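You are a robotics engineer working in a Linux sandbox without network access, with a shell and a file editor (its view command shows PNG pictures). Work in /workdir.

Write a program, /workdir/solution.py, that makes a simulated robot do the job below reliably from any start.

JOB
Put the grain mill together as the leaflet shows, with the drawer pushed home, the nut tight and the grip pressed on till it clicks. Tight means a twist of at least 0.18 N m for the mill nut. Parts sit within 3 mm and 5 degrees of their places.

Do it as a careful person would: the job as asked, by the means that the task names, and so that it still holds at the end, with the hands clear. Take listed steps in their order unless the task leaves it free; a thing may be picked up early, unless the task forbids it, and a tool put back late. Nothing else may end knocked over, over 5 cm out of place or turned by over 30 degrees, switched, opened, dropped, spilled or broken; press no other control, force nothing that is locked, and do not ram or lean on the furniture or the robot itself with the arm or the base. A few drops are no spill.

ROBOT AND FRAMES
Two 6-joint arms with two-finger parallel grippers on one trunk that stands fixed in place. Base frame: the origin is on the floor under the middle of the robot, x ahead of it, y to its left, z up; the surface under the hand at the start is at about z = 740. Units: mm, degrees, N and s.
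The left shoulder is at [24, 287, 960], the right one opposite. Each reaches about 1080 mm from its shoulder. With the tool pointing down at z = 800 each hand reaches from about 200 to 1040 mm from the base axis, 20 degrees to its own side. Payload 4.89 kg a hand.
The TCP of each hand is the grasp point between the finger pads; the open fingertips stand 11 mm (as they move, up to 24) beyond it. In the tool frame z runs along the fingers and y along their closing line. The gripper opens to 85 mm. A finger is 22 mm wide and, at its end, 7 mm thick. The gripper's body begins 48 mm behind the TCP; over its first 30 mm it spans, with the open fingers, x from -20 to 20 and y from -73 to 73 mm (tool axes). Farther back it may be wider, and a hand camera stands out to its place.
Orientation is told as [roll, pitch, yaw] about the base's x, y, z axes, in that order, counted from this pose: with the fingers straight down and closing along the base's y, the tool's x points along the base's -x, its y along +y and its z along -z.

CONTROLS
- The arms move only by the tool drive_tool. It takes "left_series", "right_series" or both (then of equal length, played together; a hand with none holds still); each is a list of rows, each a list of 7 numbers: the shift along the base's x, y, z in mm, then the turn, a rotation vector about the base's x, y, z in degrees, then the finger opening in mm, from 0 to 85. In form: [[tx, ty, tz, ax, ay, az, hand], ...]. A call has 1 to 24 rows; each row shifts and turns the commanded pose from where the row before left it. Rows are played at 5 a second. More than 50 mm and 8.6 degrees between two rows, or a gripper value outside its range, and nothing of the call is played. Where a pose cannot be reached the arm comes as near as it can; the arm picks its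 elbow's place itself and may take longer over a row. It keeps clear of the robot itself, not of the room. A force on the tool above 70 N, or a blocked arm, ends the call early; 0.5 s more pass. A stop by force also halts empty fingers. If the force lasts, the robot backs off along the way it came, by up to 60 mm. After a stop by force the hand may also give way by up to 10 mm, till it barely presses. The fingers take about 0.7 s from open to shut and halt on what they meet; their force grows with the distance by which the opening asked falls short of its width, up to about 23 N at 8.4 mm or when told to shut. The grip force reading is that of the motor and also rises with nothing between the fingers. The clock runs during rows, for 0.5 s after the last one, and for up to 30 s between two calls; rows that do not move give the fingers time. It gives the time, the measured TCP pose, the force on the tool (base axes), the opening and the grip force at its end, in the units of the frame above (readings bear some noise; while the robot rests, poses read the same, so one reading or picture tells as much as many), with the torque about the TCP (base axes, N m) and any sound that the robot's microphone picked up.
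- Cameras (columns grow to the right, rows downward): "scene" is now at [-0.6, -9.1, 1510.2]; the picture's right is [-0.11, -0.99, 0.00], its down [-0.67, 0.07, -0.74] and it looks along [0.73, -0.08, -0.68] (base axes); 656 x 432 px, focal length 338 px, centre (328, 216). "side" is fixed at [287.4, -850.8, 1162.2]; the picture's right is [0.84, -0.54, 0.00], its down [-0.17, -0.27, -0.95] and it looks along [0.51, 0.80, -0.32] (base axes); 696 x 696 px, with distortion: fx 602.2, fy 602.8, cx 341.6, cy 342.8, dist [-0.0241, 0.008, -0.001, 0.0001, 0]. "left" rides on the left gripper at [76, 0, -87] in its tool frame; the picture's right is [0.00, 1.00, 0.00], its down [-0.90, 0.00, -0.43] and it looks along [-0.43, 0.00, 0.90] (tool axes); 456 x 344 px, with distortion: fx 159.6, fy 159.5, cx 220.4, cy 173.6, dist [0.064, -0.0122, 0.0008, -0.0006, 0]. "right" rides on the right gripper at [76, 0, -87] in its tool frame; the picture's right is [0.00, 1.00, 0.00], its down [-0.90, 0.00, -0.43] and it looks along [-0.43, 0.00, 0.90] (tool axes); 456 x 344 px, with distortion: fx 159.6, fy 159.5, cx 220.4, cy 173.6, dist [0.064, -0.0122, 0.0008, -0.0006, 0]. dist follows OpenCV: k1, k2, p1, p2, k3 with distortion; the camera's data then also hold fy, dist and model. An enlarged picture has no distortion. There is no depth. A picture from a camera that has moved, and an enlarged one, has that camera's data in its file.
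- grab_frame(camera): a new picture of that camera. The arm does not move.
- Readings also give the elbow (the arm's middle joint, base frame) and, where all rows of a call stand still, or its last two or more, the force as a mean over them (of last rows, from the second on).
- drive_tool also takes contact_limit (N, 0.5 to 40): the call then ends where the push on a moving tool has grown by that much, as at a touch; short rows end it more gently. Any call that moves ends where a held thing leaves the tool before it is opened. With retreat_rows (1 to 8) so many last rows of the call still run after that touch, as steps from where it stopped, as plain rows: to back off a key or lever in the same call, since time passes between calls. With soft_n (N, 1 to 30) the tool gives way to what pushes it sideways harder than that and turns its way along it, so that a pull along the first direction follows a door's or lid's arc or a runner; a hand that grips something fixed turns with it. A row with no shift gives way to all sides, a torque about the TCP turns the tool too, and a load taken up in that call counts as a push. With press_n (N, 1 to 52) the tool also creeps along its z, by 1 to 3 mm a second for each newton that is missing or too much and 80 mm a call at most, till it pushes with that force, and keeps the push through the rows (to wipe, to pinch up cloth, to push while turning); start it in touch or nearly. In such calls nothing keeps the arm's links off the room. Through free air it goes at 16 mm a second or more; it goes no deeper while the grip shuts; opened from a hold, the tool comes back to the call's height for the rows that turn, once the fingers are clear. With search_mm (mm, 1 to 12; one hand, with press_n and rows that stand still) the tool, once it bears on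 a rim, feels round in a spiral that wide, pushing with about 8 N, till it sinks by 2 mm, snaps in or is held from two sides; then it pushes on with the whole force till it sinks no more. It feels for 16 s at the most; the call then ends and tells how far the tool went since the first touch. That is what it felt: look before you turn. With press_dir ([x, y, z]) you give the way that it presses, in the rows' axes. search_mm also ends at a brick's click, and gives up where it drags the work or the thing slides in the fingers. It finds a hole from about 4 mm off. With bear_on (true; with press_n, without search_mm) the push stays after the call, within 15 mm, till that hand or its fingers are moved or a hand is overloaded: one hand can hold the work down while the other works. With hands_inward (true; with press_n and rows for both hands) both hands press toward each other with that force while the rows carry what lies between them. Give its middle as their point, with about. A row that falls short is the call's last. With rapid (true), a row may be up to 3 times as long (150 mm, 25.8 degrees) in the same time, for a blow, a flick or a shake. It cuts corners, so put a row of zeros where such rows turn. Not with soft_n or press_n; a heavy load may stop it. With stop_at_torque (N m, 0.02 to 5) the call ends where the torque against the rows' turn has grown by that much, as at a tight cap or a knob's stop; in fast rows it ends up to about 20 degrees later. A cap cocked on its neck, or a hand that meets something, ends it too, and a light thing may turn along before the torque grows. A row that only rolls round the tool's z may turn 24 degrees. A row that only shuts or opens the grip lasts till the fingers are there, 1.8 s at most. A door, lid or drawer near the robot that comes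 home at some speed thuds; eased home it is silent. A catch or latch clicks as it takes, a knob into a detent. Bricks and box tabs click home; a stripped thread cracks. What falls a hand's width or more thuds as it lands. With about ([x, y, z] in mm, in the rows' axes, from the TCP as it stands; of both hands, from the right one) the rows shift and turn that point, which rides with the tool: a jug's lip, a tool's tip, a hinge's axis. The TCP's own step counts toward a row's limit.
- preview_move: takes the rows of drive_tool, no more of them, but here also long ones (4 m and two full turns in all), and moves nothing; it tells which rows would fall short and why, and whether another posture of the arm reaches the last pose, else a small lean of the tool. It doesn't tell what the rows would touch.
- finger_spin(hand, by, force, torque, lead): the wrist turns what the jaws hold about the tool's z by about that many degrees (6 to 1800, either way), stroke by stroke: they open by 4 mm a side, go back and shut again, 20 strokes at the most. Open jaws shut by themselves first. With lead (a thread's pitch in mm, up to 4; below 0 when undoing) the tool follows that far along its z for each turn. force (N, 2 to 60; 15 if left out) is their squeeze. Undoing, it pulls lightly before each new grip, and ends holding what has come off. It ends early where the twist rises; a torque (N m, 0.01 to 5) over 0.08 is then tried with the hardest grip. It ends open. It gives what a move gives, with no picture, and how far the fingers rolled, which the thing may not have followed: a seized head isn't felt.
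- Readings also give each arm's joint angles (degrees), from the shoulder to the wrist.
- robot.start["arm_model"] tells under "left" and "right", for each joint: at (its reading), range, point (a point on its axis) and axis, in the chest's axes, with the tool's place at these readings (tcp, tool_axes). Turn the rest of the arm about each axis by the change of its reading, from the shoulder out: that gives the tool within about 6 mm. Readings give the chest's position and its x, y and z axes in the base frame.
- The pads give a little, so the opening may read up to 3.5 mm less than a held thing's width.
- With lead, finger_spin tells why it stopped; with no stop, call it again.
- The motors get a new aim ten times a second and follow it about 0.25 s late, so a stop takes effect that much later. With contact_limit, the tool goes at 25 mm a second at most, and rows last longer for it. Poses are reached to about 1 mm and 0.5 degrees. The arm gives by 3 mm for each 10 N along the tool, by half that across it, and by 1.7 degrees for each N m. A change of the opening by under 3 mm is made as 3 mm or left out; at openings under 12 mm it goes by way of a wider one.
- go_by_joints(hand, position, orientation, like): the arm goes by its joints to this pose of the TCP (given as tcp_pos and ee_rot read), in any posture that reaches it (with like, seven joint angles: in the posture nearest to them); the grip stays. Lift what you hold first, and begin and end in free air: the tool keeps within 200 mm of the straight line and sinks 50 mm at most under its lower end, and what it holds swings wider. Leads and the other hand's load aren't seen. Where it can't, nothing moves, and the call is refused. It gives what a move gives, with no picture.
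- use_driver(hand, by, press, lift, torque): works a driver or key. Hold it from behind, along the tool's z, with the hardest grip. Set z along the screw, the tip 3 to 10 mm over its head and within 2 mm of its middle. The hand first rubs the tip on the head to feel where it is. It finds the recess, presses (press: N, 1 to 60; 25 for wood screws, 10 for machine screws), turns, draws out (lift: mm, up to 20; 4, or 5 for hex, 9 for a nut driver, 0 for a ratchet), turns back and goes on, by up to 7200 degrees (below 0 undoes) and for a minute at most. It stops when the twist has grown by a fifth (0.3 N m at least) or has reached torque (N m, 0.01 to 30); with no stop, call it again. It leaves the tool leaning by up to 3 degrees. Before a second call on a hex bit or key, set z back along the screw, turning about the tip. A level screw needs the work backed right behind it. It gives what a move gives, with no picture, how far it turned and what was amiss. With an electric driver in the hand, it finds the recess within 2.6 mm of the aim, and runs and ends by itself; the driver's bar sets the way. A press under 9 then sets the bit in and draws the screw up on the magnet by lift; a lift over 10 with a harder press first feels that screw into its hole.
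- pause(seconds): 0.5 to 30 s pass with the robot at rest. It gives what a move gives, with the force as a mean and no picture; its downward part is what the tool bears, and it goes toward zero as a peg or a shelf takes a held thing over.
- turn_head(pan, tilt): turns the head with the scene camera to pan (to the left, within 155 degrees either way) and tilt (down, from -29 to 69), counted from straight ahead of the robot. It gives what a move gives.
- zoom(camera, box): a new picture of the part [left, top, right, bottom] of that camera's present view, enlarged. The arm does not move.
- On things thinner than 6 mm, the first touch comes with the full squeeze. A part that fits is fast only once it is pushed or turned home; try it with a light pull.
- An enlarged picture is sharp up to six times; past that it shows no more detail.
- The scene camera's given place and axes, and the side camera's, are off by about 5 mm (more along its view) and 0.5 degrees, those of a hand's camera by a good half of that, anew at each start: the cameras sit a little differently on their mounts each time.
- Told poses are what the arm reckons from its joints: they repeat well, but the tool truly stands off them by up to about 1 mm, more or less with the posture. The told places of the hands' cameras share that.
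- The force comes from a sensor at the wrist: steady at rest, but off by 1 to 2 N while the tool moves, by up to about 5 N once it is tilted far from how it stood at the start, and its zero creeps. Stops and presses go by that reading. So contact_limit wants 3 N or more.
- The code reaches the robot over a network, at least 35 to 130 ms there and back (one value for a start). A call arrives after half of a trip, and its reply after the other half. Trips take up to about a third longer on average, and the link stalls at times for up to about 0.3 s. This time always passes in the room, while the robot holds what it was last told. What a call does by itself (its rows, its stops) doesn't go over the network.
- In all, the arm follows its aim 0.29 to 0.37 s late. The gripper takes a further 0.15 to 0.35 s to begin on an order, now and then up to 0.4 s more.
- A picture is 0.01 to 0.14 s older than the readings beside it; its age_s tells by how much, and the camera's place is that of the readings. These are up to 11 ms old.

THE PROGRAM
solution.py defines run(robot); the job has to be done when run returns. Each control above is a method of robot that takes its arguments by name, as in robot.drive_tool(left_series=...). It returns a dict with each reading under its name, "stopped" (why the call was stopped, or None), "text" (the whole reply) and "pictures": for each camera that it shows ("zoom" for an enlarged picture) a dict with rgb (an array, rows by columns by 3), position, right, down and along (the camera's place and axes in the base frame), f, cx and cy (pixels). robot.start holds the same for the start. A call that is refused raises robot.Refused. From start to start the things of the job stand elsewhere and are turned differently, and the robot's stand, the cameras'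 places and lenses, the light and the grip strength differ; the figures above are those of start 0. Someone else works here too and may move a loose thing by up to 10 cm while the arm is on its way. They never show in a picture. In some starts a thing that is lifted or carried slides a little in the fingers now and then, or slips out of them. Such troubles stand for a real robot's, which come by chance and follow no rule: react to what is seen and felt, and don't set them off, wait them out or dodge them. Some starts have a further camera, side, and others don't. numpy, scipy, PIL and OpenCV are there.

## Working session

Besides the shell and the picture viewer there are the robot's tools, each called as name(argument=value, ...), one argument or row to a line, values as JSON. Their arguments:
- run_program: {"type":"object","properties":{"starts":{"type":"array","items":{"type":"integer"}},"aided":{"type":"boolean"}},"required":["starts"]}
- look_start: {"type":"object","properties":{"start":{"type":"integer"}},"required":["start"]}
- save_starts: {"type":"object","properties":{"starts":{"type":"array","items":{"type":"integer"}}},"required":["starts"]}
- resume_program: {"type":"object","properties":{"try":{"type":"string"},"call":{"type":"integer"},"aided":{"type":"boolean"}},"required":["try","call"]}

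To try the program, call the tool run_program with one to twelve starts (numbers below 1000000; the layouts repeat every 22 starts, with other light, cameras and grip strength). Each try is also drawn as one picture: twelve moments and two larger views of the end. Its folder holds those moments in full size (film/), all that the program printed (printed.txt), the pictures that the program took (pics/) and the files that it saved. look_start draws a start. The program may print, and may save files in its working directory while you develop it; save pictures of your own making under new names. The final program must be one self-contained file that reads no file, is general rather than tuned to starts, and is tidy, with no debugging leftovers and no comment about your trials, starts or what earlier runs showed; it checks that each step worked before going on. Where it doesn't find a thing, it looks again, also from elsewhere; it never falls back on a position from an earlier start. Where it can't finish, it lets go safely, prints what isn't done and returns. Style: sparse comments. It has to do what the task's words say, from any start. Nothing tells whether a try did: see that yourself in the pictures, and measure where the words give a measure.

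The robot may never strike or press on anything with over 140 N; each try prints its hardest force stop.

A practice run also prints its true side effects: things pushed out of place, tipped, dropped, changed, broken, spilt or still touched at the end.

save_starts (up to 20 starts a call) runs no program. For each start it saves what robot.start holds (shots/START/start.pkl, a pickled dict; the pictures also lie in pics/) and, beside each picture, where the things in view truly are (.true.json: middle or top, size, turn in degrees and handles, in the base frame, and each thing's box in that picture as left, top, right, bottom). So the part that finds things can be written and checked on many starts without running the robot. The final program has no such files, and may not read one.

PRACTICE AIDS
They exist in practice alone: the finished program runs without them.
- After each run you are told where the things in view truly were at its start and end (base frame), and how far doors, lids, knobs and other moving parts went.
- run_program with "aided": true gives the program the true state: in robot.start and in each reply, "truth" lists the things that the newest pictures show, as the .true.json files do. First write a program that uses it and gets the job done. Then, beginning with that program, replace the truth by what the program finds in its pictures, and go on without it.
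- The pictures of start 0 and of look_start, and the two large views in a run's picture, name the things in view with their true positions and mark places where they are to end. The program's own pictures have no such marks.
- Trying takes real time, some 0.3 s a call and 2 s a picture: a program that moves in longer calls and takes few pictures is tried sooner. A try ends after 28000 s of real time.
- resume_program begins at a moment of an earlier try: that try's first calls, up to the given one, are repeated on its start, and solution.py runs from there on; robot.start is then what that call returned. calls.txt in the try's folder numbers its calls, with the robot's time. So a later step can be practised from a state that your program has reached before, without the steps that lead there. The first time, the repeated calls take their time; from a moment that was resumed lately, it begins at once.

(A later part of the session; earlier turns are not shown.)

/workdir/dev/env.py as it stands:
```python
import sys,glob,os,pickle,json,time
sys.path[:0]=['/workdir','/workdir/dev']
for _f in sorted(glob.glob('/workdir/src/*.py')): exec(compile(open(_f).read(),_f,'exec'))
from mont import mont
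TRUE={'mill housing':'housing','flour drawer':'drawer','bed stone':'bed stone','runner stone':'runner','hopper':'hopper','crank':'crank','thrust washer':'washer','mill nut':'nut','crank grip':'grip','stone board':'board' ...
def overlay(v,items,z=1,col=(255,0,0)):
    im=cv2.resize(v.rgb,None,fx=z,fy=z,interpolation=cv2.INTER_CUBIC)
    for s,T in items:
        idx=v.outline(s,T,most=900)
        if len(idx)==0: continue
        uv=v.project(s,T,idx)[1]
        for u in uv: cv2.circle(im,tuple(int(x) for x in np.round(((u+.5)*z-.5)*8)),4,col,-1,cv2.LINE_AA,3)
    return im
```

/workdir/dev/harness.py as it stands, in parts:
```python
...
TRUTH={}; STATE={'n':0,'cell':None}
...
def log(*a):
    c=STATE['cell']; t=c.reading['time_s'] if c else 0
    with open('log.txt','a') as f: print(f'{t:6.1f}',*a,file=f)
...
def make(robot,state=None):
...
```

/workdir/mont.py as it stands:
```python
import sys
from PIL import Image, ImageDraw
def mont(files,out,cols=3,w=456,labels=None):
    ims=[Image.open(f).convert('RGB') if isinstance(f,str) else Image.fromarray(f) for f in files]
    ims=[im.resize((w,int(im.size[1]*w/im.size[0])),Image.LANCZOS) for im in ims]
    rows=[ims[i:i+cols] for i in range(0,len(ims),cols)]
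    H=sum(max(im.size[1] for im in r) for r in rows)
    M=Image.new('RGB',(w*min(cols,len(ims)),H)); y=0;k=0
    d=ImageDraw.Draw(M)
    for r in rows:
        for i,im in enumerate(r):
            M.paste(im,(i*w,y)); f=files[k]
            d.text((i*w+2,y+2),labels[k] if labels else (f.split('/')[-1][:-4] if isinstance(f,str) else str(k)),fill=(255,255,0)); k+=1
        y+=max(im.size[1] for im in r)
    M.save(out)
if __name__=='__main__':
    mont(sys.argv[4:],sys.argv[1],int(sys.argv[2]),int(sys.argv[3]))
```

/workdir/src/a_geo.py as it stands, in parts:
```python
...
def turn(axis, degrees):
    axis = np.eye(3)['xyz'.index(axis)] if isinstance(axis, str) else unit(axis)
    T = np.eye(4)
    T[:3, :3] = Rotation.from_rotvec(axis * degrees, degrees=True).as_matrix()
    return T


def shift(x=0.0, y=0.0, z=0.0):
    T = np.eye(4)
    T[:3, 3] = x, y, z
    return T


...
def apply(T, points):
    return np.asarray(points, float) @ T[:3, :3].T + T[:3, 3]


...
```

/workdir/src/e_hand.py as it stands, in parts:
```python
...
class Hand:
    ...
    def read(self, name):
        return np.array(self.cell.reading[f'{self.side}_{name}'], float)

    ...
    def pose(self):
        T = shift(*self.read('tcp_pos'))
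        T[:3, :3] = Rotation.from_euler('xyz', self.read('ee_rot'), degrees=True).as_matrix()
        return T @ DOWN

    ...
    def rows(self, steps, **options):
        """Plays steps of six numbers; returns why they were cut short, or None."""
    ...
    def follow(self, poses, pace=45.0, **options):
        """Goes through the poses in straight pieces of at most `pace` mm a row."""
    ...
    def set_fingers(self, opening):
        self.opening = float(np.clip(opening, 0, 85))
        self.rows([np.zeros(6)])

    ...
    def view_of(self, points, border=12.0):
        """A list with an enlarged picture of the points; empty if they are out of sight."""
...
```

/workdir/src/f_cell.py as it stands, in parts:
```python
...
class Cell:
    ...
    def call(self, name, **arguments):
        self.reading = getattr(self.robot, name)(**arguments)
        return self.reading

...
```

resume_program(
  try="018_start0",
  call=383,
  aided=true,
)

```text
start 0: the program ran to its end; ended at 851 s after 12 calls; force stops 0; side effects: mill crank is still touched; mill grip is still touched; picture: runs/019_start0/film.png
truly, at the start (base frame, mm): mill housing middle [833.0, -61.0, 841.0], turned -92.0 degrees; bed stone middle [682.0, 168.0, 758.0], turned 96.0 degrees; runner stone middle [703.0, 250.0, 790.0], turned -82.0 degrees; hopper middle [836.0, 285.0, 795.0], turned 40.0 degrees; crank middle [890.0, -283.0, 771.0], turned -90.0 degrees; thrust washer middle [805.0, -380.0, 758.0], turned -90.0 degrees; flour drawer middle [727.0, -252.0, 774.0], turned 91.0 degrees; crank grip middle [962.0, -406.0, 753.0], turned -11.0 degrees; mill nut middle [665.0, -374.0, 749.0], turned 105.0 degrees; stone board middle [786.0, 201.0, 744.0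], turned -82.0 degrees
truly, at the end (base frame, mm): mill housing middle [628.0, -61.0, 841.0], turned -104.0 degrees; runner stone middle [628.0, -61.0, 886.0], turned -111.0 degrees; hopper middle [627.0, -60.0, 868.0], turned 12.0 degrees; crank middle [624.0, -74.0, 934.0], turned -107.0 degrees; thrust washer middle [628.0, -61.0, 930.0], turned -45.0 degrees; flour drawer middle [611.0, -56.0, 780.0], turned -104.0 degrees; crank grip middle [603.0, -143.0, 945.0], turned 47.0 degrees; mill nut middle [628.0, -61.0, 940.0], turned -111.0 degrees; crank board middle [805.0, -310.0, 748.0], turned -90.0 degrees; stone board middle [786.0, 201.0, 744.0], turned -82.0 degrees
```

```bash
cd /workdir; R=runs/019_start0; cat $R/log.txt | cut -c1-400 | grep -v "feel.*None"; rm -f /tmp/m3.png; python mont.py /tmp/m3.png 6 250 $R/snap_*hover.jpg
```

```text
 834.0 6 5.2 [ 588.7 -133.9  969.9] [-0.1  0.5 -0.1] 29.1 {'stopped': None} [603.0, -141.0, 954.0] 1 [624.0, -73.0, 935.0] 0
 837.4 9 -2.3 [ 588.5 -134.8  962.4] [-1.2 -2.6 10. ] 29.1 {'stopped': None} [603.0, -142.0, 946.0] 0 [624.0, -74.0, 934.0] 2
 840.7 12 -2.6 [ 588.1 -134.7  962.1] [-1.  -2.2 12.1] 29.1 {'stopped': None} [603.0, -142.0, 946.0] 1 [624.0, -74.0, 934.0] 2
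 844.0 16 -5.0 [ 588.4 -135.4  959.7] [-3.1 -6.4 13.7] 28.8 {'stopped': None, 'heard': 'snap'} [603.0, -143.0, 945.0] 2 [624.0, -74.0, 934.0] 2
 847.4 20 -10.6 [ 588.3 -135.4  954.1] [-2.6 -5.9 17. ] 28.8 {'stopped': None} [603.0, -143.0, 945.0] 2 [624.0, -74.0, 934.0] 2
 850.8 24 -20.4 [ 588.3 -135.6  944.3] [-2.6 -6.7 24.8] 27.9 {'stopped': None} [603.0, -143.0, 945.0] 2 [624.0, -74.0, 934.0] 3
```

View /tmp/m3.png

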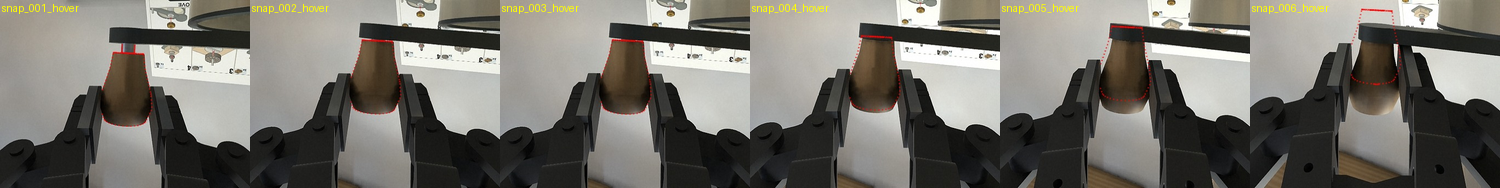

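```bash
cd /workdir
cat > solution.py <<'E'
exec(open('/workdir/dev/harness.py').read())
def txt(c): return {k:v for k,v in c.reading.items() if not k.startswith(('left','right','chest','head','time','text','truth','pictures'))}
def run(robot):
    c=make(robot,'/workdir/runs/016_start0/state_nuthover.pkl'); h=c.hands[1]; h.holds=None; h.opening=42
    end=c.poses['housing']@SEATS['nut']
    def tr(): h.view_of(apply(end,SHAPES['nut'].cloud),25); return TRUTH['mill nut']['centre'],TRUTH['mill nut']['yaw'],TRUTH['crank']['yaw']
    for k in range(2):
        c.call('finger_spin',hand=h.side,by=720,lead=1.5,torque=0.28)
        log('spin',h.pose[:3,3],h.read('ee_rot'),h.width,h.read('force'),h.read('moment'),txt(c),tr())
    h.set_fingers(0); log(h.width,h.read('grip_force'),h.read('moment'))
    for k in range(8):
        h.rows([[0,0,0,0,0,1.0]]+[np.zeros(6)]*3); log('undo',h.read('ee_rot'),h.read('moment'),txt(c),tr())
E
```

```text
(no output)
```

resume_program(
  try="017_start0",
  call=337,
  aided=true,
)

```text
start 0: the program ran to its end; ended at 829 s after 21 calls; force stops 0; side effects: mill nut is still touched; picture: runs/020_start0/film.png
truly, at the start (base frame, mm): mill housing middle [833.0, -61.0, 841.0], turned -92.0 degrees; bed stone middle [682.0, 168.0, 758.0], turned 96.0 degrees; runner stone middle [703.0, 250.0, 790.0], turned -82.0 degrees; hopper middle [836.0, 285.0, 795.0], turned 40.0 degrees; crank middle [890.0, -283.0, 771.0], turned -90.0 degrees; thrust washer middle [805.0, -380.0, 758.0], turned -90.0 degrees; flour drawer middle [727.0, -252.0, 774.0], turned 91.0 degrees; crank grip middle [962.0, -406.0, 753.0], turned -11.0 degrees; mill nut middle [665.0, -374.0, 749.0], turned 105.0 degrees;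 stone board middle [786.0, 201.0, 744.0], turned -82.0 degrees
truly, at the end (base frame, mm): mill housing middle [628.0, -61.0, 841.0], turned -104.0 degrees; runner stone middle [627.0, -60.0, 886.0], turned -115.0 degrees; hopper middle [627.0, -60.0, 868.0], turned 12.0 degrees; crank middle [622.0, -72.0, 935.0], turned -114.0 degrees; thrust washer middle [627.0, -60.0, 929.0], turned -48.0 degrees; flour drawer middle [611.0, -56.0, 780.0], turned -104.0 degrees; crank grip middle [962.0, -406.0, 753.0], turned -11.0 degrees; mill nut middle [628.0, -61.0, 939.0], turned 23.0 degrees; stone board middle [786.0, 201.0, 744.0], turned -82.0 degrees; crank board middle [805.0, -310.0, 748.0], turned -90.0 degrees
```

```bash
cd /workdir; R=runs/020_start0; cat $R/log.txt | cut -c1-600
```

```text
 800.1 spin [628.2 -60.7 963. ] [ 1.   1.4 -3.6] 42.5 [-0.3  0.4  0. ] [-0.05 -0.03  0.  ] {'stopped': 'the twist at the wrist rose to the torque asked for', 'fingers rolled': 199.0, 'strokes': 4} ([628.0, -61.0, 939.0], 18.0, -115.0)
 812.9 spin [628.5 -60.9 963.3] [ 0.7  1.4 -6.6] 42.5 [ 0.  -0.4  0.4] [0.08 0.02 0.  ] {'stopped': 'the twist at the wrist rose to the torque asked for', 'fingers rolled': 0.0, 'strokes': 2} ([628.0, -61.0, 939.0], 15.0, -115.0)
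 815.1 27.9 22.9 [-0.01 -0.04  0.  ]
 816.7 undo [ 0.7  1.4 -5.8] [ 0.   -0.07 -0.1 ] {'stopped': None} ([628.0, -61.0, 939.0], 15.0, -115.0)
 818.5 undo [ 0.7  1.4 -4.9] [ 0.04 -0.07 -0.1 ] {'stopped': None} ([628.0, -61.0, 939.0], 16.0, -115.0)
 820.2 undo [ 0.6  1.5 -3.8] [-0.12 -0.1  -0.06] {'stopped': None} ([628.0, -61.0, 939.0], 17.0, -115.0)
 822.0 undo [ 0.6  1.5 -2.9] [ 0.17  0.04 -0.1 ] {'stopped': None} ([628.0, -61.0, 939.0], 18.0, -115.0)
 823.7 undo [ 0.6  1.5 -2. ] [ 0.01 -0.05 -0.09] {'stopped': None} ([628.0, -61.0, 939.0], 19.0, -115.0)
 825.5 undo [ 0.5  1.5 -0.9] [ 0.12  0.03 -0.11] {'stopped': None} ([628.0, -61.0, 939.0], 20.0, -114.0)
 827.2 undo [0.5 1.5 0.1] [ 0.15  0.1  -0.09] {'stopped': None} ([628.0, -61.0, 939.0], 21.0, -114.0)
 828.9 undo [0.7 1.4 1.2] [-0.2   0.02 -0.09] {'stopped': None} ([628.0, -61.0, 939.0], 23.0, -114.0)
```

```bash
cd /workdir; cat > solution.py <<'E'
exec(open('/workdir/dev/harness.py').read())
def txt(c): return {k:v for k,v in c.reading.items() if not k.startswith(('left','right','chest','head','time','text','truth','pictures')) and v}
def run(robot):
    c=make(robot,'/workdir/runs/016_start0/state_nuthover.pkl'); h=c.hands[1]; h.holds=None; h.opening=42
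    end=c.poses['housing']@SEATS['nut']
    def tr(): h.view_of(apply(end,SHAPES['nut'].cloud),25); return TRUTH['mill nut']['centre'][2],TRUTH['mill nut']['yaw'],TRUTH['crank']['yaw'],TRUTH['mill housing']['yaw']
    h.follow([shift(627.8,-60.5,962.5)@turn('z',-60)@DOWN]); h.follow([shift(627.8,-60.5,962.5)@turn('z',80)@DOWN])
    for r in range(2):
        h.set_fingers(0); log(h.width,h.read('grip_force'),h.read('moment'))
        for k in range(14):
            h.rows([[0,0,0,0,0,-5.0]]*3+[np.zeros(6)]*3); log(round(h.read('ee_rot')[2]),h.read('moment')[2],txt(c),tr())
        h.set_fingers(42); h.rows([[0,0,0,0,0,21.0]]*10)
E
```

```text
(no output)
```

resume_program(
  try="017_start0",
  call=337,
  aided=true,
)

```text
start 0: the program ran to its end; ended at 844 s after 64 calls; force stops 0; side effects: none; picture: runs/021_start0/film.png
truly, at the start (base frame, mm): mill housing middle [833.0, -61.0, 841.0], turned -92.0 degrees; bed stone middle [682.0, 168.0, 758.0], turned 96.0 degrees; runner stone middle [703.0, 250.0, 790.0], turned -82.0 degrees; hopper middle [836.0, 285.0, 795.0], turned 40.0 degrees; crank middle [890.0, -283.0, 771.0], turned -90.0 degrees; thrust washer middle [805.0, -380.0, 758.0], turned -90.0 degrees; flour drawer middle [727.0, -252.0, 774.0], turned 91.0 degrees; crank grip middle [962.0, -406.0, 753.0], turned -11.0 degrees; mill nut middle [665.0, -374.0, 749.0], turned 105.0 degrees; stone board middle [786.0, 201.0, 744.0], turned -82.0 degrees
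truly, at the end (base frame, mm): mill housing middle [628.0, -61.0, 841.0], turned -104.0 degrees; runner stone middle [627.0, -60.0, 886.0], turned -115.0 degrees; hopper middle [627.0, -60.0, 868.0], turned 12.0 degrees; crank middle [621.0, -72.0, 935.0], turned -117.0 degrees; thrust washer middle [627.0, -60.0, 929.0], turned -60.0 degrees; flour drawer middle [611.0, -56.0, 780.0], turned -104.0 degrees; crank grip middle [962.0, -406.0, 753.0], turned -11.0 degrees; mill nut middle [628.0, -61.0, 939.0], turned -1.0 degrees; stone board middle [786.0, 201.0, 744.0], turned -82.0 degrees; crank board middle [805.0, -310.0, 748.0], turned -90.0 degrees
```

```bash
cd /workdir; R=runs/021_start0; cat $R/log.txt | cut -c1-200
```

```text
 772.1 29.1 22.8 [-0.04 -0.03  0.01]
 774.1 65 0.0 {} (940.0, -126.0, -115.0, -104.0)
 776.3 50 -0.01 {} (940.0, -142.0, -115.0, -104.0)
 778.4 35 0.01 {} (940.0, -156.0, -115.0, -104.0)
 780.6 20 0.01 {} (940.0, -171.0, -115.0, -104.0)
 782.7 5 0.03 {} (940.0, 173.0, -115.0, -104.0)
 784.9 -10 0.01 {} (940.0, 159.0, -115.0, -104.0)
 787.0 -25 0.02 {} (940.0, 144.0, -115.0, -104.0)
 789.1 -40 0.02 {} (940.0, 129.0, -115.0, -104.0)
 791.3 -55 0.03 {} (940.0, 114.0, -115.0, -104.0)
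 793.4 -70 0.03 {} (940.0, 99.0, -115.0, -104.0)
 795.5 -85 0.04 {} (940.0, 84.0, -115.0, -104.0)
 797.7 -100 0.05 {} (940.0, 69.0, -115.0, -104.0)
 800.8 -115 0.07 {} (940.0, 54.0, -115.0, -104.0)
 802.9 -130 0.08 {} (939.0, 39.0, -115.0, -104.0)
 810.0 30.1 22.7 [0.09 0.02 0.  ]
 812.0 65 -0.05 {} (939.0, 39.0, -115.0, -104.0)
 814.2 50 0.15 {} (939.0, 28.0, -116.0, -104.0)
 816.3 35 0.17 {} (939.0, 14.0, -116.0, -104.0)
 818.4 20 0.19 {} (939.0, 4.0, -116.0, -104.0)
 820.6 5 0.15 {} (939.0, 4.0, -116.0, -104.0)
 822.8 -10 0.02 {} (939.0, 4.0, -116.0, -104.0)
 824.9 -25 0.24 {} (939.0, 3.0, -116.0, -104.0)
 827.0 -40 0.18 {} (939.0, 2.0, -116.0, -104.0)
 829.2 -55 0.03 {} (939.0, 2.0, -116.0, -104.0)
 831.4 -70 0.25 {} (939.0, 1.0, -117.0, -104.0)
 833.5 -85 0.17 {} (939.0, 0.0, -117.0, -104.0)
 835.6 -100 0.02 {} (939.0, 0.0, -117.0, -104.0)
 837.8 -115 0.25 {} (939.0, 0.0, -117.0, -104.0)
 839.9 -130 0.18 {} (939.0, -1.0, -117.0, -104.0)
```

```bash
cd /workdir; cat > solution.py <<'E'
exec(open('/workdir/dev/harness.py').read())
def txt(c): return {k:v for k,v in c.reading.items() if not k.startswith(('left','right','chest','head','time','text','truth','pictures')) and v}
def run(robot):
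    c=make(robot,'/workdir/runs/016_start0/state_nuthover.pkl'); h=c.hands[1]; h.holds=None; h.opening=42
    end=c.poses['housing']@SEATS['nut']
    def tr(): h.view_of(apply(end,SHAPES['nut'].cloud),25); return TRUTH['mill nut']['centre'][2],TRUTH['mill nut']['yaw'],TRUTH['crank']['yaw'],TRUTH['mill housing']['yaw']
    for tq,by in ((0.35,720),(0.35,180),(0.5,180),(0.5,180),(1.0,360),(1.0,360)):
        c.call('finger_spin',hand=h.side,by=by,lead=1.5,torque=tq,force=60)
        log(tq,h.pose[:3,3],h.read('ee_rot'),h.width,txt(c),tr())
    h.follow([shift(627.8,-60.5,961.5)@turn('z',0)@DOWN])
    h.set_fingers(0); log(h.width,h.read('grip_force'),h.read('moment'))
    for k in range(16):
        h.rows([[0,0,0,0,0,-3.0]]); log(round(h.read('ee_rot')[2]),h.read('moment')[2],h.width,txt(c),tr())
    for k in range(10):
        h.rows([[0,0,0,0,0,3.0]]); log(round(h.read('ee_rot')[2]),h.read('moment')[2],h.width,txt(c),tr())
E
```

```text
(no output)
```

resume_program(
  try="017_start0",
  call=337,
  aided=true,
)

```text
start 0: the program ran to its end; ended at 972 s after 66 calls; force stops 0; side effects: mill nut is still touched; picture: runs/022_start0/film.png
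truly, at the start (base frame, mm): mill housing middle [833.0, -61.0, 841.0], turned -92.0 degrees; bed stone middle [682.0, 168.0, 758.0], turned 96.0 degrees; runner stone middle [703.0, 250.0, 790.0], turned -82.0 degrees; hopper middle [836.0, 285.0, 795.0], turned 40.0 degrees; crank middle [890.0, -283.0, 771.0], turned -90.0 degrees; thrust washer middle [805.0, -380.0, 758.0], turned -90.0 degrees; flour drawer middle [727.0, -252.0, 774.0], turned 91.0 degrees; crank grip middle [962.0, -406.0, 753.0], turned -11.0 degrees; mill nut middle [665.0, -374.0, 749.0], turned 105.0 degrees; stone board middle [786.0, 201.0, 744.0], turned -82.0 degrees
truly, at the end (base frame, mm): mill housing middle [628.0, -61.0, 841.0], turned -104.0 degrees; runner stone middle [627.0, -60.0, 886.0], turned -115.0 degrees; hopper middle [627.0, -60.0, 868.0], turned 12.0 degrees; crank middle [621.0, -72.0, 935.0], turned -117.0 degrees; thrust washer middle [627.0, -60.0, 929.0], turned -58.0 degrees; flour drawer middle [611.0, -56.0, 780.0], turned -104.0 degrees; crank grip middle [962.0, -406.0, 753.0], turned -11.0 degrees; mill nut middle [628.0, -61.0, 939.0], turned -4.0 degrees; crank board middle [805.0, -310.0, 748.0], turned -90.0 degrees; stone board middle [786.0, 201.0, 744.0], turned -82.0 degrees
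```

```bash
cd /workdir; R=runs/022_start0; cat $R/log.txt | cut -c1-260
```

```text
 803.9 0.35 [627.9 -60.7 962.8] [ 0.8  1.6 -9.5] 42.5 {'stopped': 'the twist at the wrist rose to the torque asked for', 'fingers rolled': 200.0, 'strokes': 4} (939.0, 12.0, -115.0, -104.0)
 818.0 0.35 [628.2 -60.8 962.9] [  0.6   1.6 -14.5] 42.5 {'stopped': 'the twist at the wrist rose to the torque asked for', 'strokes': 2} (939.0, 7.0, -115.0, -104.0)
 848.6 0.5 [627.6 -60.7 962.9] [  0.9   1.4 -13.9] 41.9 {'fingers rolled': 180.0, 'strokes': 4} (939.0, 3.0, -116.0, -104.0)
 870.2 0.5 [628.3 -60.1 962.6] [  1.    1.6 -13.5] 43.1 {'fingers rolled': 180.0, 'strokes': 3} (939.0, 1.0, -116.0, -104.0)
 903.8 1.0 [627.3 -60.6 962.4] [  1.2   1.6 -12.5] 43.7 {'fingers rolled': 360.0, 'strokes': 4} (939.0, -2.0, -116.0, -104.0)
 937.7 1.0 [627.4 -60.7 962.2] [  1.4   1.1 -11.4] 45.3 {'fingers rolled': 360.0, 'strokes': 4} (939.0, -4.0, -117.0, -104.0)
 941.9 30.1 22.9 [ 0.19 -0.03  0.  ]
 942.9 -3 0.23 30.1 {} (939.0, -4.0, -117.0, -104.0)
 944.1 -6 0.13 30.1 {} (939.0, -4.0, -117.0, -104.0)
 945.2 -9 0.11 30.1 {} (939.0, -4.0, -117.0, -104.0)
 946.3 -12 0.09 29.4 {} (939.0, -4.0, -117.0, -104.0)
 947.5 -15 0.03 29.1 {} (939.0, -4.0, -117.0, -104.0)
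 948.6 -18 0.02 29.1 {} (939.0, -4.0, -117.0, -104.0)
 949.8 -21 -0.02 28.8 {} (939.0, -4.0, -117.0, -104.0)
 950.9 -24 -0.06 27.9 {} (939.0, -4.0, -117.0, -104.0)
 952.0 -27 0.28 27.6 {} (939.0, -4.0, -117.0, -104.0)
 953.2 -29 0.42 27.9 {} (939.0, -5.0, -117.0, -104.0)
 954.3 -32 0.4 28.5 {} (939.0, -6.0, -117.0, -104.0)
 955.5 -36 0.35 28.8 {} (939.0, -6.0, -117.0, -104.0)
 956.6 -39 0.33 29.1 {} (939.0, -7.0, -117.0, -104.0)
 957.7 -42 0.32 29.4 {} (939.0, -7.0, -117.0, -104.0)
 958.9 -45 0.29 29.4 {} (939.0, -7.0, -117.0, -104.0)
 960.0 -48 0.27 30.1 {} (939.0, -8.0, -117.0, -104.0)
 961.1 -45 -0.14 29.4 {} (939.0, -8.0, -117.0, -104.0)
 962.3 -42 -0.1 29.4 {} (939.0, -7.0, -117.0, -104.0)
 963.5 -39 -0.05 29.1 {} (939.0, -7.0, -117.0, -104.0)
 964.6 -36 -0.03 28.8 {} (939.0, -7.0, -117.0, -104.0)
 965.8 -33 0.03 28.5 {} (939.0, -7.0, -117.0, -104.0)
 966.9 -30 -0.18 27.9 {} (939.0, -7.0, -117.0, -104.0)
 968.1 -28 -0.42 27.9 {} (939.0, -6.0, -117.0, -104.0)
 969.2 -25 -0.4 28.5 {} (939.0, -6.0, -117.0, -104.0)
 970.3 -22 -0.33 28.5 {} (939.0, -5.0, -117.0, -104.0)
 971.5 -19 -0.35 28.8 {} (939.0, -4.0, -117.0, -104.0)
```

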